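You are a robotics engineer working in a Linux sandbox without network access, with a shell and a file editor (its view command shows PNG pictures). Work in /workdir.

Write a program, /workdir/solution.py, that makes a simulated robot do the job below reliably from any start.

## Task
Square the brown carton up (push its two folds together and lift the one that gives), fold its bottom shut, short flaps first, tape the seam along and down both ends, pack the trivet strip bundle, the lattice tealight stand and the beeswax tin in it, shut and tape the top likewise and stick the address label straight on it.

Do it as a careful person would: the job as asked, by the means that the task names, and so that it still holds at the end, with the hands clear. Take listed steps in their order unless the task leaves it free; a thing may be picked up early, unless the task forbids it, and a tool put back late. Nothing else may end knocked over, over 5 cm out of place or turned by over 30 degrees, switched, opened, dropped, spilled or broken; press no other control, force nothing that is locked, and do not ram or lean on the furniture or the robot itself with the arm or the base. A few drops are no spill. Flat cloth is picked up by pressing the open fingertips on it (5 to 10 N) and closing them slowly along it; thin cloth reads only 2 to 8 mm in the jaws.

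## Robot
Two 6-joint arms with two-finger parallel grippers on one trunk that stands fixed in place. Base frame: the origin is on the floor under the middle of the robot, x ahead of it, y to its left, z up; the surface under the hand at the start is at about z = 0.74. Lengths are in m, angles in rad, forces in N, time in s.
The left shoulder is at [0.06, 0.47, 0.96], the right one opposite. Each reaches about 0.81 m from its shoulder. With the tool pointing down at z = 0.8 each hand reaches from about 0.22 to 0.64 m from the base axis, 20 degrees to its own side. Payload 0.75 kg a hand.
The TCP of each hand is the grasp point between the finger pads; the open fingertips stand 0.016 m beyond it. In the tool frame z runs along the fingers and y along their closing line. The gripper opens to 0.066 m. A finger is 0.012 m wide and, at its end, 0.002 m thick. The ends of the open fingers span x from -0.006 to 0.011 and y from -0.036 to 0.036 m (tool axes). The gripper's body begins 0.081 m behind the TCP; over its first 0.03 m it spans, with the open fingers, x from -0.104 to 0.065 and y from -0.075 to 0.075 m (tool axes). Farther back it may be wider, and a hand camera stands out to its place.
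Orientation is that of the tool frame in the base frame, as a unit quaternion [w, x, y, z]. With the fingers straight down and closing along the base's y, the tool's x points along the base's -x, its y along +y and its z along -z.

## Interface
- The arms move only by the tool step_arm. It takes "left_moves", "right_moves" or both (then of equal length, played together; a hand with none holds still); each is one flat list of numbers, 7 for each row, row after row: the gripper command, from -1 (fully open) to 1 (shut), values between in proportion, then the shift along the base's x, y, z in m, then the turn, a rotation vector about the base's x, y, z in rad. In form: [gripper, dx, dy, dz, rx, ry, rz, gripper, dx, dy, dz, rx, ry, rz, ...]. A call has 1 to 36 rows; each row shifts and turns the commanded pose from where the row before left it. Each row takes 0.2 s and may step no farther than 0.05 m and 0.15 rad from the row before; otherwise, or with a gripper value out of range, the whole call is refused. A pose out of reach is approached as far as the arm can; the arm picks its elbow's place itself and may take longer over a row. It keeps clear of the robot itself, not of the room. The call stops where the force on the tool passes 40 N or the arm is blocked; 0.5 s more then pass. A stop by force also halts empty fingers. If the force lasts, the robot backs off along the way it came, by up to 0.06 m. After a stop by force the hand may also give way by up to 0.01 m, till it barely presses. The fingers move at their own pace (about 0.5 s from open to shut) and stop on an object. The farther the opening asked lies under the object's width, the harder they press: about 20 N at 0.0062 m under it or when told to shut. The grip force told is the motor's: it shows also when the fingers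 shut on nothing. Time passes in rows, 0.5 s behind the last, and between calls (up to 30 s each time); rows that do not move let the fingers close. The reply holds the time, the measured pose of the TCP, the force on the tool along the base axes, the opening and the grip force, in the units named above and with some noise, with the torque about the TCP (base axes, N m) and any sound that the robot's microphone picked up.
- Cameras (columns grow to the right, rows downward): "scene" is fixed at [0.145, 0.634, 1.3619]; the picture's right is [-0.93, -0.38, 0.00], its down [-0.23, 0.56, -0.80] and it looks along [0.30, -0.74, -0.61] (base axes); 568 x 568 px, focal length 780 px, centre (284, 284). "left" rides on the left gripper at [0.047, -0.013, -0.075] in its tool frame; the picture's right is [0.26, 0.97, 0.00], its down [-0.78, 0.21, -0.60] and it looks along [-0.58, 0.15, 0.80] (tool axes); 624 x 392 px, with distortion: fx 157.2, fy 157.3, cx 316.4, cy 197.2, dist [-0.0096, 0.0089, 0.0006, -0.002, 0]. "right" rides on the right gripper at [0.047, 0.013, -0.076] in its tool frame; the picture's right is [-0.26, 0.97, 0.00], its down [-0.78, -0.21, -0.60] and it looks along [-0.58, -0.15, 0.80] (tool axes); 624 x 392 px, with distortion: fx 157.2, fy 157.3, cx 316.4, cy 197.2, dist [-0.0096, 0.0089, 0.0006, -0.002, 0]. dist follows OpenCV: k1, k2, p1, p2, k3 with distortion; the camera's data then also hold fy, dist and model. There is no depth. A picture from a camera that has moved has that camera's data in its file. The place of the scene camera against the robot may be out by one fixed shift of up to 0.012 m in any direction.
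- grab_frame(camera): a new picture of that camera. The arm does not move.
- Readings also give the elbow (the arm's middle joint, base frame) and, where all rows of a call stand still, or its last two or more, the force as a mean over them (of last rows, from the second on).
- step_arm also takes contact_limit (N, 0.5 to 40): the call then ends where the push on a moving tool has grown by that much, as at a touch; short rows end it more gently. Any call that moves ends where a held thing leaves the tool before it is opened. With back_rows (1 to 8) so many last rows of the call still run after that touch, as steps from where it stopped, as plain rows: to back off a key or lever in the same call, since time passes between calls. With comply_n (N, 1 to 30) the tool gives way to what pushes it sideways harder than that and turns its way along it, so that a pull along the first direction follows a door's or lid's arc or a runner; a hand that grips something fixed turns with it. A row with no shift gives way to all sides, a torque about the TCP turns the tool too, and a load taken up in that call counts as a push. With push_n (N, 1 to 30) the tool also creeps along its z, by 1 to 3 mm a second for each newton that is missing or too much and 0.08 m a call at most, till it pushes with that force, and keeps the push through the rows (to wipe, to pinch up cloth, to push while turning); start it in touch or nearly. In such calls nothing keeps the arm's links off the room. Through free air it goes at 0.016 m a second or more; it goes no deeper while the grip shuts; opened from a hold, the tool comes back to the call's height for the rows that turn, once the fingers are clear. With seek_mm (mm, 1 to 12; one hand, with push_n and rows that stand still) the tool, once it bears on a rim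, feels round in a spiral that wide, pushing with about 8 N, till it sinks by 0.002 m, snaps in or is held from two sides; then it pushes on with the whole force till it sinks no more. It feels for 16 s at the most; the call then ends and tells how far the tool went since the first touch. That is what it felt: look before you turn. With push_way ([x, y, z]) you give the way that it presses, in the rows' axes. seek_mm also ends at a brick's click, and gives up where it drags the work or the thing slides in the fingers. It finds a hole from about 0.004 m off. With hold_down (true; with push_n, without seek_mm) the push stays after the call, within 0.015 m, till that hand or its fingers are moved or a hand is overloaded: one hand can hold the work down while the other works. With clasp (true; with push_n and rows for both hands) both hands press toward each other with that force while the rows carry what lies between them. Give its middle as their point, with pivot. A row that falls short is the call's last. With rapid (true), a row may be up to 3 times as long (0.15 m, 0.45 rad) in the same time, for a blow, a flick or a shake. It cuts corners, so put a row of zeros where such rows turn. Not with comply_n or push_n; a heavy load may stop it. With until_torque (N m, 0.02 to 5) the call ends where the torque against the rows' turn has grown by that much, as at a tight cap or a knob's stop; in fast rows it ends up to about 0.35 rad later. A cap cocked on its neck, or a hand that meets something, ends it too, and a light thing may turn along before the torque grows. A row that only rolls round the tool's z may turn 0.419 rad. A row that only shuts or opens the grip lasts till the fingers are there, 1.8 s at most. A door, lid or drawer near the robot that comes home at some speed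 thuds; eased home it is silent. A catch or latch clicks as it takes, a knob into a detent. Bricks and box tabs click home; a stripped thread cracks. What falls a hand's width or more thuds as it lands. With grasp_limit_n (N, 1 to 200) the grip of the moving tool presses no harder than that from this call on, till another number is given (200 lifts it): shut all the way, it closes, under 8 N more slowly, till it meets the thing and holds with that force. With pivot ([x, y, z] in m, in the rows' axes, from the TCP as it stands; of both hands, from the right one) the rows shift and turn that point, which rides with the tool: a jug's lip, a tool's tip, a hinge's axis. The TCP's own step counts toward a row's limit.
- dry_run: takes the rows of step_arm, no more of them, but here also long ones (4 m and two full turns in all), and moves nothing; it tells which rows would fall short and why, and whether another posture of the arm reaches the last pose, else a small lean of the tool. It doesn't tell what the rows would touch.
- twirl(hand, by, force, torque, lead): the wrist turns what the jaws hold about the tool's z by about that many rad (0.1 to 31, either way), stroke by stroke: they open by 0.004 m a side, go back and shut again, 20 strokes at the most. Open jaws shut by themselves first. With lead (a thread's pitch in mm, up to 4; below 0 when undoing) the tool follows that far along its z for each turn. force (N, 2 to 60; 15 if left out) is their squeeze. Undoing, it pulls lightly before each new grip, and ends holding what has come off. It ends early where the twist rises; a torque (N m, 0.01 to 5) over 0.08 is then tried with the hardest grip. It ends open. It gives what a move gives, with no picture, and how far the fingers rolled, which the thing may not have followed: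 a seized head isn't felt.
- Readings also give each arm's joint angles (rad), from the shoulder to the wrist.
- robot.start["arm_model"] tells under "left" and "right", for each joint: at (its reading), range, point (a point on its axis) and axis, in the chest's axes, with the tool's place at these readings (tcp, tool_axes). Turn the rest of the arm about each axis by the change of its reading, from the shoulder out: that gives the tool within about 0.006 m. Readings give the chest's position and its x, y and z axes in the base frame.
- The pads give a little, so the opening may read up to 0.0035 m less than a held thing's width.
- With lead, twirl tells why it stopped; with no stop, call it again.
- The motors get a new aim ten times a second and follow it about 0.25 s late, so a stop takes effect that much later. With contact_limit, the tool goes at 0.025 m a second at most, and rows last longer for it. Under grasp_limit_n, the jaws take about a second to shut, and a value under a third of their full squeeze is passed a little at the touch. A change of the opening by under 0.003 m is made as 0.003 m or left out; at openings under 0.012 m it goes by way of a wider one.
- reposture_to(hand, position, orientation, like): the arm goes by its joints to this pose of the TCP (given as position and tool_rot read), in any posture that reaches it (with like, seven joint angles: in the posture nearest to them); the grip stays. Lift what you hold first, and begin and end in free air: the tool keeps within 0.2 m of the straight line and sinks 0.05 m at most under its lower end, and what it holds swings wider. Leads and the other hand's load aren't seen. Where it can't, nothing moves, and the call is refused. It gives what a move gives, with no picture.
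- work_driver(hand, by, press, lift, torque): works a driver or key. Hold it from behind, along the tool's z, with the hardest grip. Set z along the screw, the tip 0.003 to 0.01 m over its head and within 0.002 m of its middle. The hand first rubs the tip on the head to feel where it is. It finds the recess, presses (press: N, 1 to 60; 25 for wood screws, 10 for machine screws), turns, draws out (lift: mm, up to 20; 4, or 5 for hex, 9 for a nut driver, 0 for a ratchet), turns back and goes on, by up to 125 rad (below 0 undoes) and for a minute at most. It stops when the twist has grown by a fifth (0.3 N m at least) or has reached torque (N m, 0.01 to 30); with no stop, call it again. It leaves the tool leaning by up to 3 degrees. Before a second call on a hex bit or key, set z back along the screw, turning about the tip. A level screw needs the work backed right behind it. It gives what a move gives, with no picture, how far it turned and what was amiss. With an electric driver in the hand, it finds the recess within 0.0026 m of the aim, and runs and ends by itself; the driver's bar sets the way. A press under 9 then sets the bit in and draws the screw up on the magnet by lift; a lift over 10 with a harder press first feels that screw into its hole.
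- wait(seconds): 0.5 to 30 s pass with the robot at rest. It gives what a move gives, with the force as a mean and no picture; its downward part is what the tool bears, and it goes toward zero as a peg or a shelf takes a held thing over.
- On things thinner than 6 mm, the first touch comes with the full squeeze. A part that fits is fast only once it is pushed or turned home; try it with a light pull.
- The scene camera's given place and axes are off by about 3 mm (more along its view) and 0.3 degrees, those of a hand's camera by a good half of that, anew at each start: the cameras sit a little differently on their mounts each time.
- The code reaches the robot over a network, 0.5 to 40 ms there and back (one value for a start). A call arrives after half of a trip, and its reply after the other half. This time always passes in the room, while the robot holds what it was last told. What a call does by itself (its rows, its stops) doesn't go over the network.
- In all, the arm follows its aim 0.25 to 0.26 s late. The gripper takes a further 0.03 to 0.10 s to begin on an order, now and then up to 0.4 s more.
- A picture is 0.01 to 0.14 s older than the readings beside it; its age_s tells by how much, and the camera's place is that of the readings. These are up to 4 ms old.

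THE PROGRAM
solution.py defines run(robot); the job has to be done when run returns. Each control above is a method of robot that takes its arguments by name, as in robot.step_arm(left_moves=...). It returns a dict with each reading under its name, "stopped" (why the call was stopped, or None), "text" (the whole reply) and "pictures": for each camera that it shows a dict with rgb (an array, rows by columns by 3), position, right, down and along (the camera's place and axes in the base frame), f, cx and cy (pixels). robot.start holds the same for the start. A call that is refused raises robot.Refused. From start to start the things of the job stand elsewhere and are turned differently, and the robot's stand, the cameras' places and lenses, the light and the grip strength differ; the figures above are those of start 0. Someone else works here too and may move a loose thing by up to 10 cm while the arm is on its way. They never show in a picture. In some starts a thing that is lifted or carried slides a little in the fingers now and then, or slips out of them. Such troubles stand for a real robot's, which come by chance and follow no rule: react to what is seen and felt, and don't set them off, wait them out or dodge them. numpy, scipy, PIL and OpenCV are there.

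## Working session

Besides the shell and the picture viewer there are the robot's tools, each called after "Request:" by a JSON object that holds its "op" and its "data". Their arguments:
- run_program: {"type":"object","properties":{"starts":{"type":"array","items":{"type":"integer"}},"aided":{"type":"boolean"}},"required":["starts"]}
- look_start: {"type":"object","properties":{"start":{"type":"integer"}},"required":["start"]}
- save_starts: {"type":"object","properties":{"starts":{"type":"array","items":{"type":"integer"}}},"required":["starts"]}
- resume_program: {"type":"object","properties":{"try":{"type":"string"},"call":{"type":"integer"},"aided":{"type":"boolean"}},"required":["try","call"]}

Start 0 reads:
time_s: 0.0
left_position: [0.2782, 0.0787, 1.058]
left_tool_rot: [-0.006, 0.002, 1.0, 0.01]
left_force: [0.1, -0.3, 0.9]
left_moment: [0.01, -0.01, 0.0]
left_finger_gap: 0.0661
left_grip_force: 0.0
left_joint angles: [1.061, 0.333, 0.0, 1.124, 0.002, 1.707, 1.056]
left_elbow: [0.1349, 0.3351, 1.2239]
right_position: [0.3996, -0.191, 0.9736]
right_tool_rot: [-0.008, -0.002, 1.0, -0.007]
right_force: [-0.1, 0.9, 0.0]
right_moment: [0.01, -0.03, 0.02]
right_finger_gap: 0.0661
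right_grip_force: 0.0
right_joint angles: [0.688, 0.312, 0.0, 1.44, 0.0, 1.412, 0.684]
right_elbow: [0.175, -0.376, 1.227]
chest position: [-0.0, 0.0001, 0.9601]
chest axes: [[1.0, 0.0004, 0.0], [-0.0004, 1.0, 0.0], [0.0, 0.0, 1.0]]
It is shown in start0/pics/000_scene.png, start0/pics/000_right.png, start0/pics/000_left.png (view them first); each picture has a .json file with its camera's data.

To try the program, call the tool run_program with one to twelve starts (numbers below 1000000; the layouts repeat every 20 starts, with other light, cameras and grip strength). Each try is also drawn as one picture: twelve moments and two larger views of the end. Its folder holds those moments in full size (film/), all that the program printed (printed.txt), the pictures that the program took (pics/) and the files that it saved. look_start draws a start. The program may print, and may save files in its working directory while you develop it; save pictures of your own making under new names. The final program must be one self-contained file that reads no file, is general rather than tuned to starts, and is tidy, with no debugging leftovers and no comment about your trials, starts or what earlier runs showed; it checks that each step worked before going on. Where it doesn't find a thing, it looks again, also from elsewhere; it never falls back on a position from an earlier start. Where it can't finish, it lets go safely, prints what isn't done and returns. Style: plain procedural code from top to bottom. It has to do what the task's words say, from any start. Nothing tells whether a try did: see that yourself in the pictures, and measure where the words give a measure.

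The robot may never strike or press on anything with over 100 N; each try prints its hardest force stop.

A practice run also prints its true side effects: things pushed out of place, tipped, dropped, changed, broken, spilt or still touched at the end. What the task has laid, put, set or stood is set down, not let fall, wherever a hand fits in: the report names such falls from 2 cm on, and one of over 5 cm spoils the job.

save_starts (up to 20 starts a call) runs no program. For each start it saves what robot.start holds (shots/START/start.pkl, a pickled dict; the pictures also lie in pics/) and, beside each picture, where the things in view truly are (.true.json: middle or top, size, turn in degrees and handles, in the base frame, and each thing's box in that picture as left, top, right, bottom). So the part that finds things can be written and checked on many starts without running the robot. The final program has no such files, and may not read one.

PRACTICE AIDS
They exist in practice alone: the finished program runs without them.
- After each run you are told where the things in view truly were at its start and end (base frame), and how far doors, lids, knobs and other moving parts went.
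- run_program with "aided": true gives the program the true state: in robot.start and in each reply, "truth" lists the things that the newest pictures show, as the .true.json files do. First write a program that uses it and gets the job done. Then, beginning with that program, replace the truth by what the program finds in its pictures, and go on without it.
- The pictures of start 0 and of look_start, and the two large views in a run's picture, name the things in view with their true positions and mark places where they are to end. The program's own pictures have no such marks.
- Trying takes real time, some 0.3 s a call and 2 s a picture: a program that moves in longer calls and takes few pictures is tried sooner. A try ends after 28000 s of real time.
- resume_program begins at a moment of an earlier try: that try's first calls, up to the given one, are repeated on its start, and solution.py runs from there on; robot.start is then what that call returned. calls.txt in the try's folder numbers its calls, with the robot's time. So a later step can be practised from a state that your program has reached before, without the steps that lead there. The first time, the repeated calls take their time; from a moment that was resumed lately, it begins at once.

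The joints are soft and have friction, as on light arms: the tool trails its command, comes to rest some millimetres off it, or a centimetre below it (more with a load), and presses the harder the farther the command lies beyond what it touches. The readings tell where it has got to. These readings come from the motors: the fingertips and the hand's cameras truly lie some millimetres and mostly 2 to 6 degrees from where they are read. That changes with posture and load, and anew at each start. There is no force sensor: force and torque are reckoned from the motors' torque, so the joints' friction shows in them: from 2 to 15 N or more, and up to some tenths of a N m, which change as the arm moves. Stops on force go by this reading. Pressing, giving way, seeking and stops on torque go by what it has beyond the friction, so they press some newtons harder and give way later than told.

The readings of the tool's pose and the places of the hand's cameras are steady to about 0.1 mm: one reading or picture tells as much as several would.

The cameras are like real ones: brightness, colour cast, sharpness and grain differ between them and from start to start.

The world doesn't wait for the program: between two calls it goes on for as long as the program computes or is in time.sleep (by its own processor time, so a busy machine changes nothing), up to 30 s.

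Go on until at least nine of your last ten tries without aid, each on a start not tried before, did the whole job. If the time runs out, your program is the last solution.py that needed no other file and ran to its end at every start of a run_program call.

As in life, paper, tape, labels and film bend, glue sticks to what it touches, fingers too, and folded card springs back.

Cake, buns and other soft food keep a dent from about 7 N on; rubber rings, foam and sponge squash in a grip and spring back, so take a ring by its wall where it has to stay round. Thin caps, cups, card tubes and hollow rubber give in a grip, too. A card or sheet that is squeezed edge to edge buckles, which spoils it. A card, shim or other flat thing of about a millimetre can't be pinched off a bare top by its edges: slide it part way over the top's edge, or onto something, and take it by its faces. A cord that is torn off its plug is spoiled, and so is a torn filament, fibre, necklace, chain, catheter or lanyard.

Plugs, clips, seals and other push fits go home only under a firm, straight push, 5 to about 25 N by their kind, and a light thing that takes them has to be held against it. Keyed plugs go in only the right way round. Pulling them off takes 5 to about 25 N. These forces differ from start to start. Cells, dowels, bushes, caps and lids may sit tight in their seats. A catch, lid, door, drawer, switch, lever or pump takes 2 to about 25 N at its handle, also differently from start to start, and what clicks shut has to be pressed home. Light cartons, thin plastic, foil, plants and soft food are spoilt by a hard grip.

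```bash
cd /workdir; ls -laR . | head -50; cat start0/pics/*.json; nproc; free -g; python3 -V
```

```text
.:
total 16
drwxr-xr-x  4 agent agent 4096 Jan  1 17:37 .
drwxr-xr-x 22 root  root  4096 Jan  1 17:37 ..
drwxr-xr-x  2 agent agent 4096 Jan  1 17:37 pics
drwxr-xr-x  3 agent agent 4096 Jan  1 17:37 start0

./pics:
total 8
drwxr-xr-x 2 agent agent 4096 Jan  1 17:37 .
drwxr-xr-x 4 agent agent 4096 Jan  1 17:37 ..

./start0:
total 12
drwxr-xr-x 3 agent agent 4096 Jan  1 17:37 .
drwxr-xr-x 4 agent agent 4096 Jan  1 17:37 ..
drwxr-xr-x 2 agent agent 4096 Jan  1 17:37 pics

./start0/pics:
total 1188
drwxr-xr-x 2 agent agent   4096 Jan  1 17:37 .
drwxr-xr-x 3 agent agent   4096 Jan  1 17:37 ..
-rw-r--r-- 1 agent agent    275 Jan  1  1970 000_left.json
-rw-r--r-- 1 agent agent 366409 Jan  1  1970 000_left.png
-rw-r--r-- 1 agent agent    278 Jan  1  1970 000_right.json
-rw-r--r-- 1 agent agent 329686 Jan  1  1970 000_right.png
-rw-r--r-- 1 agent agent    195 Jan  1  1970 000_scene.json
-rw-r--r-- 1 agent agent 492124 Jan  1  1970 000_scene.png
{"position": [0.2322, 0.0649, 1.1335], "right": [-0.2517, 0.9676, 0.021], "down": [0.7842, 0.1911, 0.5903], "along": [0.5672, 0.1652, -0.8068], "f": 157.2, "cx": 316.4, "cy": 197.2, "fy": 157.3, "dist": [-0.0096, 0.0089, 0.0006, -0.002, 0], "model": "radial", "age_s": 0.032}{"position": [0.3525, -0.1766, 1.0502], "right": [0.2528, 0.9673, -0.0186], "down": [0.7861, -0.1942, 0.5867], "along": [0.5639, -0.1629, -0.8096], "f": 157.2, "cx": 316.4, "cy": 197.2, "fy": 157.3, "dist": [-0.0096, 0.0089, 0.0006, -0.002, 0], "model": "radial", "age_s": 0.02}{"position": [0.145, 0.634, 1.3619], "right": [-0.9258, -0.378, 0.0], "down": [-0.229, 0.5608, -0.7956], "along": [0.3007, -0.7366, -0.6058], "f": 780.3, "cx": 284.0, "cy": 284.0, "age_s": 0.041}2
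               total        used        free      shared  buff/cache   available
Mem:               3           0           3           0           0           3
Swap:              0           0           0
Python 3.13.15
```

View /workdir/start0/pics/000_scene.png

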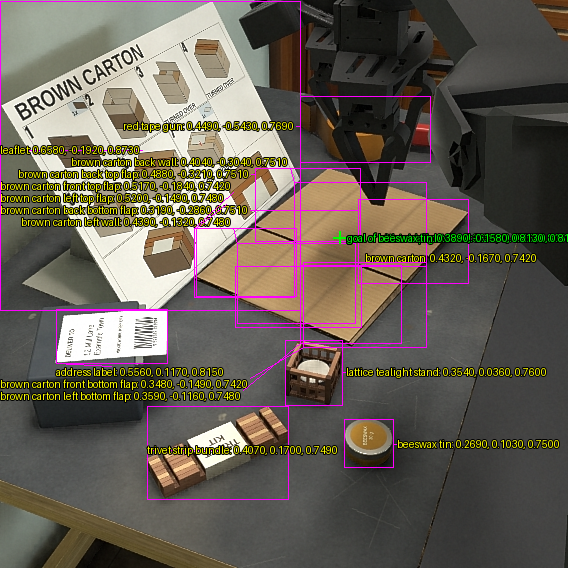

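View /workdir/start0/pics/000_right.png

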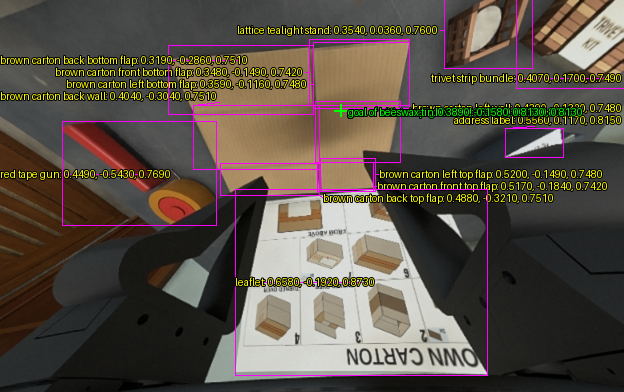

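View /workdir/start0/pics/000_left.png

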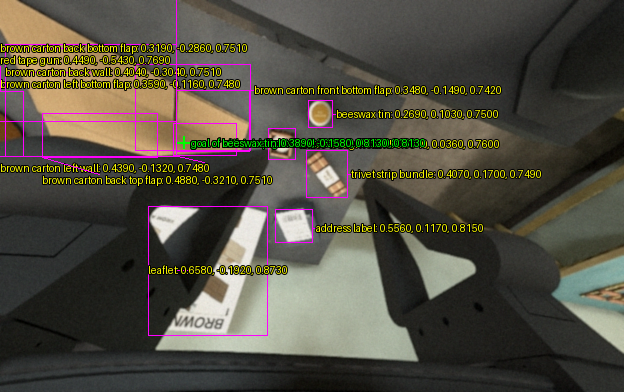

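Request:
{"op": "save_starts", "data": {"starts": [0,1,2,3,4,5,6,7,8,9,10,11,12,13,14,15,16,17,18,19]}}

```text
shots/0: start.pkl, pics/000_scene.true.json, pics/000_right.true.json, pics/000_left.true.json
shots/1: start.pkl, pics/000_scene.true.json, pics/000_right.true.json, pics/000_left.true.json
shots/2: start.pkl, pics/000_scene.true.json, pics/000_right.true.json, pics/000_left.true.json
shots/3: start.pkl, pics/000_scene.true.json, pics/000_right.true.json, pics/000_left.true.json
shots/4: start.pkl, pics/000_scene.true.json, pics/000_right.true.json, pics/000_left.true.json
shots/5: start.pkl, pics/000_scene.true.json, pics/000_right.true.json, pics/000_left.true.json
shots/6: start.pkl, pics/000_scene.true.json, pics/000_right.true.json, pics/000_left.true.json
shots/7: start.pkl, pics/000_scene.true.json, pics/000_right.true.json, pics/000_left.true.json
shots/8: start.pkl, pics/000_scene.true.json, pics/000_right.true.json, pics/000_left.true.json
shots/9: start.pkl, pics/000_scene.true.json, pics/000_right.true.json, pics/000_left.true.json
shots/10: start.pkl, pics/000_scene.true.json, pics/000_right.true.json, pics/000_left.true.json
shots/11: start.pkl, pics/000_scene.true.json, pics/000_right.true.json, pics/000_left.true.json
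shots/12: start.pkl, pics/000_scene.true.json, pics/000_right.true.json, pics/000_left.true.json
shots/13: start.pkl, pics/000_scene.true.json, pics/000_right.true.json, pics/000_left.true.json
shots/14: start.pkl, pics/000_scene.true.json, pics/000_right.true.json, pics/000_left.true.json
shots/15: start.pkl, pics/000_scene.true.json, pics/000_right.true.json, pics/000_left.true.json
shots/16: start.pkl, pics/000_scene.true.json, pics/000_right.true.json, pics/000_left.true.json
shots/17: start.pkl, pics/000_scene.true.json, pics/000_right.true.json, pics/000_left.true.json
shots/18: start.pkl, pics/000_scene.true.json, pics/000_right.true.json, pics/000_left.true.json
shots/19: start.pkl, pics/000_scene.true.json, pics/000_right.true.json, pics/000_left.true.json
```

```bash
cd /workdir; ls shots/0/pics; cat shots/0/pics/000_scene.true.json; echo; python3 -c "
import pickle
d=pickle.load(open('shots/0/start.pkl','rb'))
for k,v in d.items():
    if k=='pictures':
        for c,p in v.items(): print(c,{a:(b if a!='rgb' else b.shape) for a,b in p.items()})
    else: print(k,':',v)
"
```

```text
000_left.json
000_left.png
000_left.true.json
000_right.json
000_right.png
000_right.true.json
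000_scene.json
000_scene.png
000_scene.true.json
{"time_s": 0.0, "things": [{"name": "brown carton", "centre": [0.432, -0.167, 0.742], "size": [0.21, 0.101, 0.004], "yaw": -102.0, "tilt": 0, "foot_top_z": [0.74, 0.743], "box": [235, 266, 361, 327]}, {"name": "trivet strip bundle", "centre": [0.407, 0.17, 0.749], "size": [0.14, 0.042, 0.019], "yaw": 53.0, "tilt": 0, "foot_top_z": [0.74, 0.759], "box": [147, 406, 288, 499]}, {"name": "brown carton inside", "top": [0.389, -0.158, 0.813], "size": [0.198, 0.128], "yaw": -102.0}, {"name": "lattice tealight stand", "centre": [0.354, 0.036, 0.76], "size": [0.052, 0.052, 0.04], "yaw": -85.0, "tilt": 0, "foot_top_z": [0.74, 0.78], "box": [285, 340, 342, 405]}, {"name": "beeswax tin", "centre": [0.269, 0.103, 0.75], "size": [0.05, 0.05, 0.02], "yaw": -73.0, "tilt": 0, "foot_top_z": [0.74, 0.76], "box": [344, 419, 393, 467]}, {"name": "address label", "centre": [0.556, 0.117, 0.815], "size": [0.076, 0.114, 0.0], "yaw": -61.0, "tilt": 0, "foot_top_z": [0.814, 0.816], "box": [56, 309, 167, 363]}, {"name": "brown carton left wall", "centre": [0.439, -0.132, 0.748], "moves": "turns", "axis": [-0.98, 0.2, 0.0], "pivot": [0.425, -0.201, 0.749], "now": 2.0, "shut_open": [90.0, 0.0], "box": [237, 243, 355, 323]}, {"name": "brown carton front bottom flap", "centre": [0.348, -0.149, 0.742], "handles": [[0.328, -0.11, 0.742]], "moves": "turns", "axis": [0.2, 0.98, 0.0], "pivot": [0.383, -0.156, 0.742], "now": 0.0, "shut_open": [90.0, 0.0], "box": [303, 262, 426, 347]}, {"name": "brown carton left bottom flap", "centre": [0.359, -0.116, 0.748], "handles": [[0.327, -0.132, 0.749]], "moves": "turns", "axis": [-0.2, -0.98, 0.03], "pivot": [0.394, -0.123, 0.748], "now": 0.0, "shut_open": [90.0, 0.0], "box": [300, 265, 401, 343]}, {"name": "brown carton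 back wall", "centre": [0.404, -0.304, 0.751], "moves": "turns", "axis": [-0.98, 0.2, 0.0], "pivot": [0.382, -0.407, 0.749], "now": 178.0, "shut_open": [90.0, 0.0], "box": [294, 182, 426, 266]}, {"name": "brown carton back bottom flap", "centre": [0.319, -0.286, 0.751], "handles": [[0.286, -0.314, 0.751]], "moves": "turns", "axis": [-0.2, -0.98, 0.0], "pivot": [0.354, -0.293, 0.751], "now": 0.0, "shut_open": [90.0, 0.0], "box": [358, 199, 468, 283]}, {"name": "brown carton left top flap", "centre": [0.52, -0.149, 0.748], "handles": [[0.547, -0.155, 0.748]], "moves": "turns", "axis": [0.2, 0.98, -0.03], "pivot": [0.485, -0.142, 0.748], "now": 0.0, "shut_open": [90.0, 0.0], "box": [196, 228, 296, 296]}, {"name": "brown carton front top flap", "centre": [0.517, -0.184, 0.742], "handles": [[0.543, -0.19, 0.742]], "moves": "turns", "axis": [-0.2, -0.98, 0.0], "pivot": [0.482, -0.177, 0.742], "now": 0.0, "shut_open": [90.0, 0.0], "box": [194, 228, 294, 297]}, {"name": "brown carton back top flap", "centre": [0.488, -0.321, 0.751], "handles": [[0.515, -0.327, 0.751]], "moves": "turns", "axis": [0.2, 0.98, 0.0], "pivot": [0.453, -0.314, 0.751], "now": 0.0, "shut_open": [90.0, 0.0], "box": [255, 168, 360, 241]}, {"name": "leaflet", "centre": [0.658, -0.192, 0.873], "size": [0.42, 0.193, 0.265], "yaw": -97.0, "tilt": 0, "foot_top_z": [0.74, 1.005], "box": [0, 1, 300, 310]}, {"name": "red tape gun", "centre": [0.449, -0.543, 0.769], "size": [0.307, 0.125, 0.058], "yaw": 7.0, "tilt": 0, "foot_top_z": [0.74, 0.798], "handles": [[0.358, -0.571, 0.769]], "box": [300, 96, 430, 162]}]}
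stopped : None
text : time_s: 0.0
left_position: [0.2782, 0.0787, 1.058]
left_tool_rot: [-0.006, 0.002, 1.0, 0.01]
left_force: [0.1, -0.3, 0.9]
left_moment: [0.01, -0.01, 0.0]
left_finger_gap: 0.0661
left_grip_force: 0.0
left_joint angles: [1.061, 0.333, 0.0, 1.124, 0.002, 1.707, 1.056]
left_elbow: [0.1349, 0.3351, 1.2239]
right_position: [0.3996, -0.191, 0.9736]
right_tool_rot: [-0.008, -0.002, 1.0, -0.007]
right_force: [-0.1, 0.9, 0.0]
right_moment: [0.01, -0.03, 0.02]
right_finger_gap: 0.0661
right_grip_force: 0.0
right_joint angles: [0.688, 0.312, 0.0, 1.44, 0.0, 1.412, 0.684]
right_elbow: [0.175, -0.376, 1.227]
chest position: [-0.0, 0.0001, 0.9601]
chest axes: [[1.0, 0.0004, 0.0], [-0.0004, 1.0, 0.0], [0.0, 0.0, 1.0]]
time_s : 0.0
left_position : [0.2782, 0.0787, 1.058]
left_tool_rot : [-0.006, 0.002, 1.0, 0.01]
left_force : [0.1, -0.3, 0.9]
left_moment : [0.01, -0.01, 0.0]
left_finger_gap : 0.0661
left_grip_force : 0.0
left_joint angles : [1.061, 0.333, 0.0, 1.124, 0.002, 1.707, 1.056]
left_elbow : [0.1349, 0.3351, 1.2239]
right_position : [0.3996, -0.191, 0.9736]
right_tool_rot : [-0.008, -0.002, 1.0, -0.007]
right_force : [-0.1, 0.9, 0.0]
right_moment : [0.01, -0.03, 0.02]
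right_finger_gap : 0.0661
right_grip_force : 0.0
right_joint angles : [0.688, 0.312, 0.0, 1.44, 0.0, 1.412, 0.684]
right_elbow : [0.175, -0.376, 1.227]
chest position : [-0.0, 0.0001, 0.9601]
chest axes : [[1.0, 0.0004, 0.0], [-0.0004, 1.0, 0.0], [0.0, 0.0, 1.0]]
scene {'position': array([0.145 , 0.634 , 1.3619]), 'right': array([-0.9258, -0.378 ,  0.    ]), 'down': array([-0.229 ,  0.5608, -0.7956]), 'along': array([ 0.3007, -0.7366, -0.6058]), 'f': 780.3, 'cx': 284.0, 'cy': 284.0, 'age_s': 0.041, 'rgb': (568, 568, 3)}
right {'position': array([ 0.3525, -0.1766,  1.0502]), 'right': array([ 0.2528,  0.9673, -0.0186]), 'down': array([ 0.7861, -0.1942,  0.5867]), 'along': array([ 0.5639, -0.1629, -0.8096]), 'f': 157.2, 'cx': 316.4, 'cy': 197.2, 'fy': 157.3, 'dist': array([-0.0096,  0.0089,  0.0006, -0.002 ,  0.    ]), 'model': 'radial', 'age_s': 0.02, 'rgb': (392, 624, 3)}
left {'position': array([0.2322, 0.0649, 1.1335]), 'right': array([-0.2517,  0.9676,  0.021 ]), 'down': array([0.7842, 0.1911, 0.5903]), 'along': array([ 0.5672,  0.1652, -0.8068]), 'f': 157.2, 'cx': 316.4, 'cy': 197.2, 'fy': 157.3, 'dist': array([-0.0096,  0.0089,  0.0006, -0.002 ,  0.    ]), 'model': 'radial', 'age_s': 0.032, 'rgb': (392, 624, 3)}
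arm_model : {'left': {'at': [1.06116, 0.33423, 0.0, 1.12382, 0.00244, 1.70658, 1.05627], 'range': [[-3.05433, 3.05433], [-1.81514, 1.22173], [0.0, 0.0], [0.03491, 3.10669], [-3.05433, 3.05433], [-1.8326, 2.19911], [-3.05433, 3.05433]], 'point': [[0.06, 0.47, -0.048], [0.06, 0.47, 0.0], [0.06, 0.47, 0.0], [0.1354, 0.335, 0.2639], [0.2324, 0.1615, 0.2864], [0.2809, 0.0748, 0.2976], [0.2795, 0.0768, 0.1929]], 'axis': [[0.0, 0.0, -1.0], [0.8729, 0.4878, 0.0], [0.0, 0.0, 0.0], [0.8729, 0.4878, 0.0], [-0.4847, 0.8674, -0.1125], [0.8731, 0.4876, -0.0024], [0.0133, -0.019, 0.9997]], 'slides': [False, False, False, False, False, False, False], 'tcp': [0.2783, 0.0786, 0.0979], 'tool_axes': [[-0.9999, 0.0043, 0.0126], [0.0046, 0.9998, 0.0189], [-0.0125, 0.019, -0.9997]]}, 'right': {'at': [0.68766, 0.31172, 0.0, 1.44007, 0.0, 1.41197, 0.68365], 'range': [[-3.05433, 3.05433], [-1.81514, 1.22173], [0.0, 0.0], [0.03491, 3.10669], [-3.05433, 3.05433], [-1.8326, 2.19911], [-3.05433, 3.05433]], 'point': [[0.06, -0.47, -0.0481], [0.06, -0.47, 0.0], [0.06, -0.47, 0.0], [0.1749, -0.3756, 0.2673], [0.3269, -0.2508, 0.2312], [0.403, -0.1883, 0.2132], [0.4012, -0.1898, 0.1085]], 'axis': [[0.0, 0.0, 1.0], [-0.6347, 0.7728, 0.0], [0.0, 0.0, 0.0], [-0.6347, 0.7728, 0.0], [0.7601, 0.6243, -0.1801], [-0.6347, 0.7728, -0.0001], [-0.0172, -0.0142, -0.9998]], 'slides': [False, False, False, False, False, False, False], 'tcp': [0.3996, -0.1912, 0.0135], 'tool_axes': [[-0.9999, -0.003, 0.0164], [-0.0032, 0.9999, -0.0142], [-0.0164, -0.0142, -0.9998]]}}
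```

```bash
cd /workdir; python3 -c "
import json,pickle
for s in range(20):
    T={}
    for c in ['scene','left','right']:
        for t in json.load(open(f'shots/{s}/pics/000_{c}.true.json'))['things']: T[t['name']]=t
    d=pickle.load(open(f'shots/{s}/start.pkl','rb'))
    print('---',s,d['left_position'],d['right_position'],d['chest position'],d['pictures']['scene']['position'],d['pictures']['scene']['along'],d['pictures']['scene']['f'])
    for n,t in T.items():
        if 'flap' in n or 'wall' in n: continue
        print('  ',n,t.get('centre',t.get('top')),t['size'],t['yaw'],t.get('handles',''))
"
```

```text
--- 0 [0.2782, 0.0787, 1.058] [0.3996, -0.191, 0.9736] [-0.0, 0.0001, 0.9601] [0.145  0.634  1.3619] [ 0.3007 -0.7366 -0.6058] 780.3
   brown carton [0.432, -0.167, 0.742] [0.21, 0.101, 0.004] -102.0 
   trivet strip bundle [0.407, 0.17, 0.749] [0.14, 0.042, 0.019] 53.0 
   brown carton inside [0.389, -0.158, 0.813] [0.198, 0.128] -102.0 
   lattice tealight stand [0.354, 0.036, 0.76] [0.052, 0.052, 0.04] -85.0 
   beeswax tin [0.269, 0.103, 0.75] [0.05, 0.05, 0.02] -73.0 
   address label [0.556, 0.117, 0.815] [0.076, 0.114, 0.0] -61.0 
   leaflet [0.658, -0.192, 0.873] [0.42, 0.193, 0.265] -97.0 
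   red tape gun [0.449, -0.543, 0.769] [0.307, 0.125, 0.058] 7.0 [[0.358, -0.571, 0.769]]
--- 1 [0.338, 0.1033, 1.0035] [0.3625, -0.2071, 0.9971] [-0.0002, 0.0002, 0.9601] [-0.1238 -0.2677  1.9997] [ 0.3978  0.1436 -0.9062] 780.3
   brown carton [0.283, -0.157, 0.742] [0.21, 0.101, 0.004] -102.0 
   trivet strip bundle [0.407, 0.162, 0.749] [0.14, 0.042, 0.019] 38.0 
   brown carton inside [0.24, -0.148, 0.813] [0.198, 0.128] -102.0 
   lattice tealight stand [0.403, 0.044, 0.76] [0.052, 0.052, 0.04] 45.0 
   beeswax tin [0.232, 0.049, 0.75] [0.05, 0.05, 0.02] -67.0 
   address label [0.539, 0.097, 0.815] [0.076, 0.114, 0.0] -96.0 
   leaflet [0.57, -0.262, 0.873] [0.42, 0.193, 0.265] -91.0 
   label feeder [0.565, 0.095, 0.777] [0.12, 0.118, 0.075] -96.0 
--- 2 [0.3899, 0.149, 0.9467] [0.3236, -0.1419, 1.0193] [-0.0, -0.0001, 0.96] [0.0661 0.4034 1.5229] [ 0.4307 -0.5067 -0.7468] 545.3
   brown carton [0.371, -0.112, 0.742] [0.21, 0.101, 0.004] -94.0 
   trivet strip bundle [0.488, 0.189, 0.749] [0.14, 0.042, 0.019] 120.0 
   brown carton inside [0.326, -0.11, 0.813] [0.198, 0.128] -94.0 
   lattice tealight stand [0.52, 0.034, 0.76] [0.052, 0.052, 0.04] -112.0 
   beeswax tin [0.327, 0.083, 0.75] [0.05, 0.05, 0.02] 36.0 
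   address label [0.62, 0.187, 0.815] [0.076, 0.114, 0.0] -103.0 
   label feeder [0.645, 0.181, 0.777] [0.12, 0.118, 0.075] -103.0 
   leaflet [0.694, -0.167, 0.873] [0.42, 0.193, 0.265] -91.0 
--- 3 [0.3276, 0.1333, 1.0071] [0.3001, -0.1869, 1.0785] [-0.0001, -0.0001, 0.9601] [-0.0918  0.3403  1.48  ] [ 0.5532 -0.4687 -0.6886] 632.0
   brown carton [0.406, -0.147, 0.742] [0.21, 0.101, 0.004] -97.0 
   trivet strip bundle [0.382, 0.078, 0.749] [0.14, 0.042, 0.019] 86.0 
   brown carton inside [0.362, -0.141, 0.813] [0.198, 0.128] -97.0 
   lattice tealight stand [0.506, 0.057, 0.76] [0.052, 0.052, 0.04] -37.0 
   beeswax tin [0.25, 0.019, 0.75] [0.05, 0.05, 0.02] 80.0 
   address label [0.592, 0.118, 0.815] [0.076, 0.114, 0.0] -91.0 
   label feeder [0.618, 0.118, 0.777] [0.12, 0.118, 0.075] -91.0 
--- 4 [0.3513, 0.0283, 0.9741] [0.3106, -0.3596, 1.0677] [-0.0001, 0.0001, 0.9601] [0.0134 0.255  1.6041] [ 0.3941 -0.3942 -0.8302] 594.3
   brown carton [0.401, -0.321, 0.742] [0.21, 0.101, 0.004] -113.0 
   trivet strip bundle [0.422, -0.046, 0.749] [0.14, 0.042, 0.019] -63.0 
   brown carton inside [0.36, -0.303, 0.813] [0.198, 0.128] -113.0 
   lattice tealight stand [0.557, -0.211, 0.76] [0.052, 0.052, 0.04] -149.0 
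   beeswax tin [0.335, 0.112, 0.75] [0.05, 0.05, 0.02] 38.0 
   address label [0.606, 0.041, 0.815] [0.076, 0.114, 0.0] -67.0 
   label feeder [0.63, 0.051, 0.777] [0.12, 0.118, 0.075] -67.0 
--- 5 [0.3164, 0.1602, 1.0664] [0.3116, -0.1663, 1.0543] [-0.0, -0.0, 0.96] [-0.0473  0.3223  1.5892] [ 0.4276 -0.4742 -0.7696] 694.4
   brown carton [0.272, -0.1, 0.742] [0.21, 0.101, 0.004] -79.0 
   trivet strip bundle [0.411, 0.157, 0.749] [0.14, 0.042, 0.019] 84.0 
   brown carton inside [0.228, -0.108, 0.813] [0.198, 0.128] -79.0 
   lattice tealight stand [0.438, 0.007, 0.76] [0.052, 0.052, 0.04] 8.0 
   beeswax tin [0.339, 0.096, 0.75] [0.05, 0.05, 0.02] -4.0 
   address label [0.526, 0.139, 0.815] [0.076, 0.114, 0.0] -73.0 
   label feeder [0.551, 0.147, 0.777] [0.12, 0.118, 0.075] -73.0 
--- 6 [0.3408, 0.0944, 1.025] [0.3723, -0.188, 0.9832] [0.0, -0.0, 0.9601] [ 0.0481 -0.7611  1.3226] [ 0.3828  0.7339 -0.5611] 538.0
   brown carton [0.382, -0.193, 0.742] [0.21, 0.101, 0.004] -68.0 
   trivet strip bundle [0.341, 0.129, 0.749] [0.14, 0.042, 0.019] 110.0 
   brown carton inside [0.34, -0.209, 0.813] [0.198, 0.128] -68.0 
   lattice tealight stand [0.515, -0.025, 0.76] [0.052, 0.052, 0.04] 95.0 
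   beeswax tin [0.338, 0.01, 0.75] [0.05, 0.05, 0.02] 103.0 
   address label [0.494, 0.19, 0.815] [0.076, 0.114, 0.0] -90.0 
--- 7 [0.2856, 0.0453, 1.061] [0.3778, -0.2295, 0.9694] [0.0, 0.0002, 0.9601] [ 0.1422 -0.7742  1.4913] [ 0.3382  0.6491 -0.6814] 576.5
   brown carton [0.418, -0.23, 0.742] [0.21, 0.101, 0.004] -76.0 
   trivet strip bundle [0.403, -0.016, 0.749] [0.14, 0.042, 0.019] -155.0 
   brown carton inside [0.374, -0.241, 0.813] [0.198, 0.128] -76.0 
   lattice tealight stand [0.612, -0.034, 0.76] [0.052, 0.052, 0.04] -63.0 
   beeswax tin [0.298, 0.088, 0.75] [0.05, 0.05, 0.02] -9.0 
   address label [0.449, 0.116, 0.815] [0.076, 0.114, 0.0] -91.0 
--- 8 [0.2887, 0.0101, 1.0422] [0.4146, -0.3668, 1.0324] [0.0, 0.0, 0.9602] [ 0.2016 -0.1393  1.7303] [ 0.1503  0.0126 -0.9886] 610.8
   brown carton [0.298, -0.205, 0.742] [0.21, 0.101, 0.004] -87.0 
   trivet strip bundle [0.428, 0.003, 0.749] [0.14, 0.042, 0.019] 106.0 
   brown carton inside [0.253, -0.208, 0.813] [0.198, 0.128] -87.0 
   lattice tealight stand [0.494, -0.18, 0.76] [0.052, 0.052, 0.04] 123.0 
   beeswax tin [0.302, 0.051, 0.75] [0.05, 0.05, 0.02] -141.0 
   address label [0.527, 0.112, 0.815] [0.076, 0.114, 0.0] -86.0 
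   leaflet [0.699, -0.241, 0.873] [0.42, 0.193, 0.265] -92.0 
   label feeder [0.553, 0.114, 0.777] [0.12, 0.118, 0.075] -86.0 
--- 9 [0.2664, 0.1135, 1.0656] [0.3714, -0.1905, 1.024] [0.0001, -0.0, 0.96] [ 0.0274 -0.7609  1.328 ] [ 0.3877  0.7141 -0.5829] 514.0
   brown carton [0.385, -0.15, 0.742] [0.21, 0.101, 0.004] -90.0 
   trivet strip bundle [0.339, 0.181, 0.749] [0.14, 0.042, 0.019] 65.0 
   brown carton inside [0.34, -0.15, 0.813] [0.198, 0.128] -90.0 
   lattice tealight stand [0.52, 0.0, 0.76] [0.052, 0.052, 0.04] -12.0 
   beeswax tin [0.32, 0.062, 0.75] [0.05, 0.05, 0.02] -178.0 
   address label [0.49, 0.15, 0.815] [0.076, 0.114, 0.0] -90.0 
--- 10 [0.3673, 0.1981, 0.9811] [0.2826, -0.0557, 1.0736] [0.0, 0.0, 0.9599] [ 0.1633 -0.6882  1.4129] [ 0.218   0.7441 -0.6315] 521.1
   brown carton [0.418, -0.13, 0.742] [0.21, 0.101, 0.004] 89.0 
   trivet strip bundle [0.376, 0.225, 0.749] [0.14, 0.042, 0.019] -73.0 
   brown carton inside [0.462, -0.131, 0.813] [0.198, 0.128] 89.0 
   lattice tealight stand [0.257, 0.16, 0.76] [0.052, 0.052, 0.04] -104.0 
   beeswax tin [0.263, 0.266, 0.75] [0.05, 0.05, 0.02] 165.0 
   address label [0.49, 0.25, 0.815] [0.076, 0.114, 0.0] -90.0 
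   label feeder [0.516, 0.25, 0.777] [0.12, 0.118, 0.075] -90.0 
--- 11 [0.2791, 0.0771, 1.0652] [0.4296, -0.3426, 1.0362] [0.0001, 0.0001, 0.9599] [-0.2587  0.4961  1.7709] [ 0.5478 -0.4894 -0.6785] 780.3
   brown carton [0.345, -0.19, 0.742] [0.21, 0.101, 0.004] -86.0 
   trivet strip bundle [0.393, 0.028, 0.749] [0.14, 0.042, 0.019] -1.0 
   brown carton inside [0.301, -0.193, 0.813] [0.198, 0.128] -86.0 
   lattice tealight stand [0.525, 0.011, 0.76] [0.052, 0.052, 0.04] -13.0 
   beeswax tin [0.447, -0.048, 0.75] [0.05, 0.05, 0.02] -91.0 
   address label [0.572, 0.135, 0.815] [0.076, 0.114, 0.0] -100.0 
   red tape gun [0.442, -0.574, 0.769] [0.307, 0.125, 0.058] 7.0 [[0.351, -0.603, 0.769]]
   leaflet [0.754, -0.325, 0.873] [0.42, 0.193, 0.265] -90.0 
--- 12 [0.4299, 0.2228, 0.9688] [0.3234, -0.1412, 1.0076] [-0.0001, 0.0001, 0.9602] [-0.1198  0.4836  1.4394] [ 0.4748 -0.5579 -0.6806] 779.9
   brown carton [0.364, -0.141, 0.742] [0.21, 0.101, 0.004] -100.0 
   trivet strip bundle [0.266, 0.237, 0.749] [0.14, 0.042, 0.019] 9.0 
   brown carton inside [0.321, -0.134, 0.813] [0.198, 0.128] -100.0 
   lattice tealight stand [0.446, 0.078, 0.76] [0.052, 0.052, 0.04] -22.0 
   beeswax tin [0.318, 0.063, 0.75] [0.05, 0.05, 0.02] 94.0 
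   address label [0.44, 0.2, 0.815] [0.076, 0.114, 0.0] -90.0 
   label feeder [0.466, 0.2, 0.777] [0.12, 0.118, 0.075] -90.0 
   leaflet [0.654, -0.17, 0.873] [0.42, 0.193, 0.265] -90.0 
--- 13 [0.3267, 0.1359, 1.0003] [0.3295, -0.1256, 1.0347] [-0.0, -0.0, 0.96] [ 0.0689 -0.6731  1.4041] [ 0.462   0.6496 -0.6038] 644.0
   brown carton [0.407, -0.123, 0.742] [0.21, 0.101, 0.004] -82.0 
   trivet strip bundle [0.331, 0.087, 0.749] [0.14, 0.042, 0.019] 123.0 
   brown carton inside [0.363, -0.129, 0.813] [0.198, 0.128] -82.0 
   lattice tealight stand [0.489, 0.054, 0.76] [0.052, 0.052, 0.04] 38.0 
   beeswax tin [0.438, 0.152, 0.75] [0.05, 0.05, 0.02] 96.0 
   address label [0.579, 0.166, 0.815] [0.076, 0.114, 0.0] -86.0 
--- 14 [0.3444, 0.0776, 1.0075] [0.3094, -0.1723, 1.0491] [-0.0, -0.0002, 0.96] [ 0.2745 -0.79    1.4498] [ 0.1502  0.7265 -0.6705] 603.6
   brown carton [0.368, -0.193, 0.742] [0.21, 0.101, 0.004] -118.0 
   trivet strip bundle [0.332, 0.172, 0.749] [0.14, 0.042, 0.019] 73.0 
   brown carton inside [0.328, -0.173, 0.813] [0.198, 0.128] -118.0 
   lattice tealight stand [0.528, -0.091, 0.76] [0.052, 0.052, 0.04] 83.0 
   beeswax tin [0.304, 0.017, 0.75] [0.05, 0.05, 0.02] 30.0 
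   address label [0.515, 0.091, 0.815] [0.076, 0.114, 0.0] -73.0 
   label feeder [0.54, 0.098, 0.777] [0.12, 0.118, 0.075] -73.0 
--- 15 [0.3197, 0.1513, 1.045] [0.3417, -0.0848, 1.0054] [-0.0, 0.0001, 0.96] [ 0.2508 -0.692   1.4878] [ 0.223   0.69   -0.6886] 572.7
   brown carton [0.34, -0.105, 0.742] [0.21, 0.101, 0.004] -87.0 
   trivet strip bundle [0.396, 0.238, 0.749] [0.14, 0.042, 0.019] 42.0 
   brown carton inside [0.295, -0.107, 0.813] [0.198, 0.128] -87.0 
   lattice tealight stand [0.342, 0.08, 0.76] [0.052, 0.052, 0.04] 33.0 
   beeswax tin [0.599, 0.096, 0.75] [0.05, 0.05, 0.02] 4.0 
   address label [0.54, 0.243, 0.815] [0.076, 0.114, 0.0] -106.0 
--- 16 [0.3494, 0.0529, 1.0097] [0.3257, -0.3035, 1.054] [-0.0002, 0.0001, 0.9599] [ 0.1799 -0.8979  1.3856] [ 0.206   0.7896 -0.5781] 527.2
   brown carton [0.437, -0.248, 0.742] [0.21, 0.101, 0.004] -90.0 
   trivet strip bundle [0.352, -0.036, 0.749] [0.14, 0.042, 0.019] 100.0 
   brown carton inside [0.392, -0.248, 0.813] [0.198, 0.128] -90.0 
   lattice tealight stand [0.453, -0.083, 0.76] [0.052, 0.052, 0.04] -161.0 
   beeswax tin [0.267, -0.069, 0.75] [0.05, 0.05, 0.02] 131.0 
   address label [0.5, 0.076, 0.815] [0.076, 0.114, 0.0] -108.0 
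   label feeder [0.525, 0.068, 0.777] [0.12, 0.118, 0.075] -108.0 
--- 17 [0.3476, 0.0602, 1.001] [0.366, -0.3541, 0.9814] [0.0001, -0.0002, 0.9602] [ 0.0828 -0.785   1.4708] [ 0.4109  0.6421 -0.6472] 664.1
   brown carton [0.425, -0.236, 0.742] [0.21, 0.101, 0.004] -100.0 
   trivet strip bundle [0.381, -0.039, 0.749] [0.14, 0.042, 0.019] 165.0 
   brown carton inside [0.381, -0.228, 0.813] [0.198, 0.128] -100.0 
   lattice tealight stand [0.28, 0.053, 0.76] [0.052, 0.052, 0.04] 52.0 
   beeswax tin [0.517, -0.075, 0.75] [0.05, 0.05, 0.02] -5.0 
   address label [0.529, 0.077, 0.815] [0.076, 0.114, 0.0] -65.0 
--- 18 [0.3425, 0.0856, 1.0074] [0.3754, -0.2579, 1.0102] [0.0001, -0.0001, 0.9599] [-0.0989  0.2718  1.4638] [ 0.6072 -0.4022 -0.6853] 601.2
   brown carton [0.404, -0.187, 0.742] [0.21, 0.101, 0.004] -112.0 
   trivet strip bundle [0.372, 0.121, 0.749] [0.14, 0.042, 0.019] -79.0 
   brown carton inside [0.363, -0.171, 0.813] [0.198, 0.128] -112.0 
   lattice tealight stand [0.555, 0.007, 0.76] [0.052, 0.052, 0.04] -168.0 
   beeswax tin [0.438, -0.01, 0.75] [0.05, 0.05, 0.02] 153.0 
   address label [0.606, 0.141, 0.815] [0.076, 0.114, 0.0] -63.0 
   label feeder [0.629, 0.153, 0.777] [0.12, 0.118, 0.075] -63.0 
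--- 19 [0.3436, 0.0798, 1.0174] [0.3585, -0.2138, 1.0609] [0.0, -0.0001, 0.9599] [-0.168   0.6489  2.2456] [ 0.347  -0.4757 -0.8083] 780.3
   brown carton [0.397, -0.23, 0.742] [0.21, 0.101, 0.004] -79.0 
   trivet strip bundle [0.425, 0.086, 0.749] [0.14, 0.042, 0.019] 82.0 
   brown carton inside [0.354, -0.239, 0.813] [0.198, 0.128] -79.0 
   lattice tealight stand [0.6, -0.041, 0.76] [0.052, 0.052, 0.04] 46.0 
   beeswax tin [0.251, 0.027, 0.75] [0.05, 0.05, 0.02] -19.0 
   address label [0.554, 0.083, 0.815] [0.076, 0.114, 0.0] -80.0 
   label feeder [0.579, 0.088, 0.777] [0.12, 0.118, 0.075] -80.0 
   leaflet [0.719, -0.311, 0.873] [0.42, 0.193, 0.265] -89.0 
```

```bash
cd /workdir; python3 -c "
from PIL import Image
for k in range(2):
  W=Image.new('RGB',(568*4,568*3))
  for i in range(10):
    s=k*10+i
    W.paste(Image.open(f'shots/{s}/pics/000_scene.png'),(568*(i%4),568*(i//4)))
  W.save(f'/tmp/m{k}.png')
"
```

```text
(no output)
```

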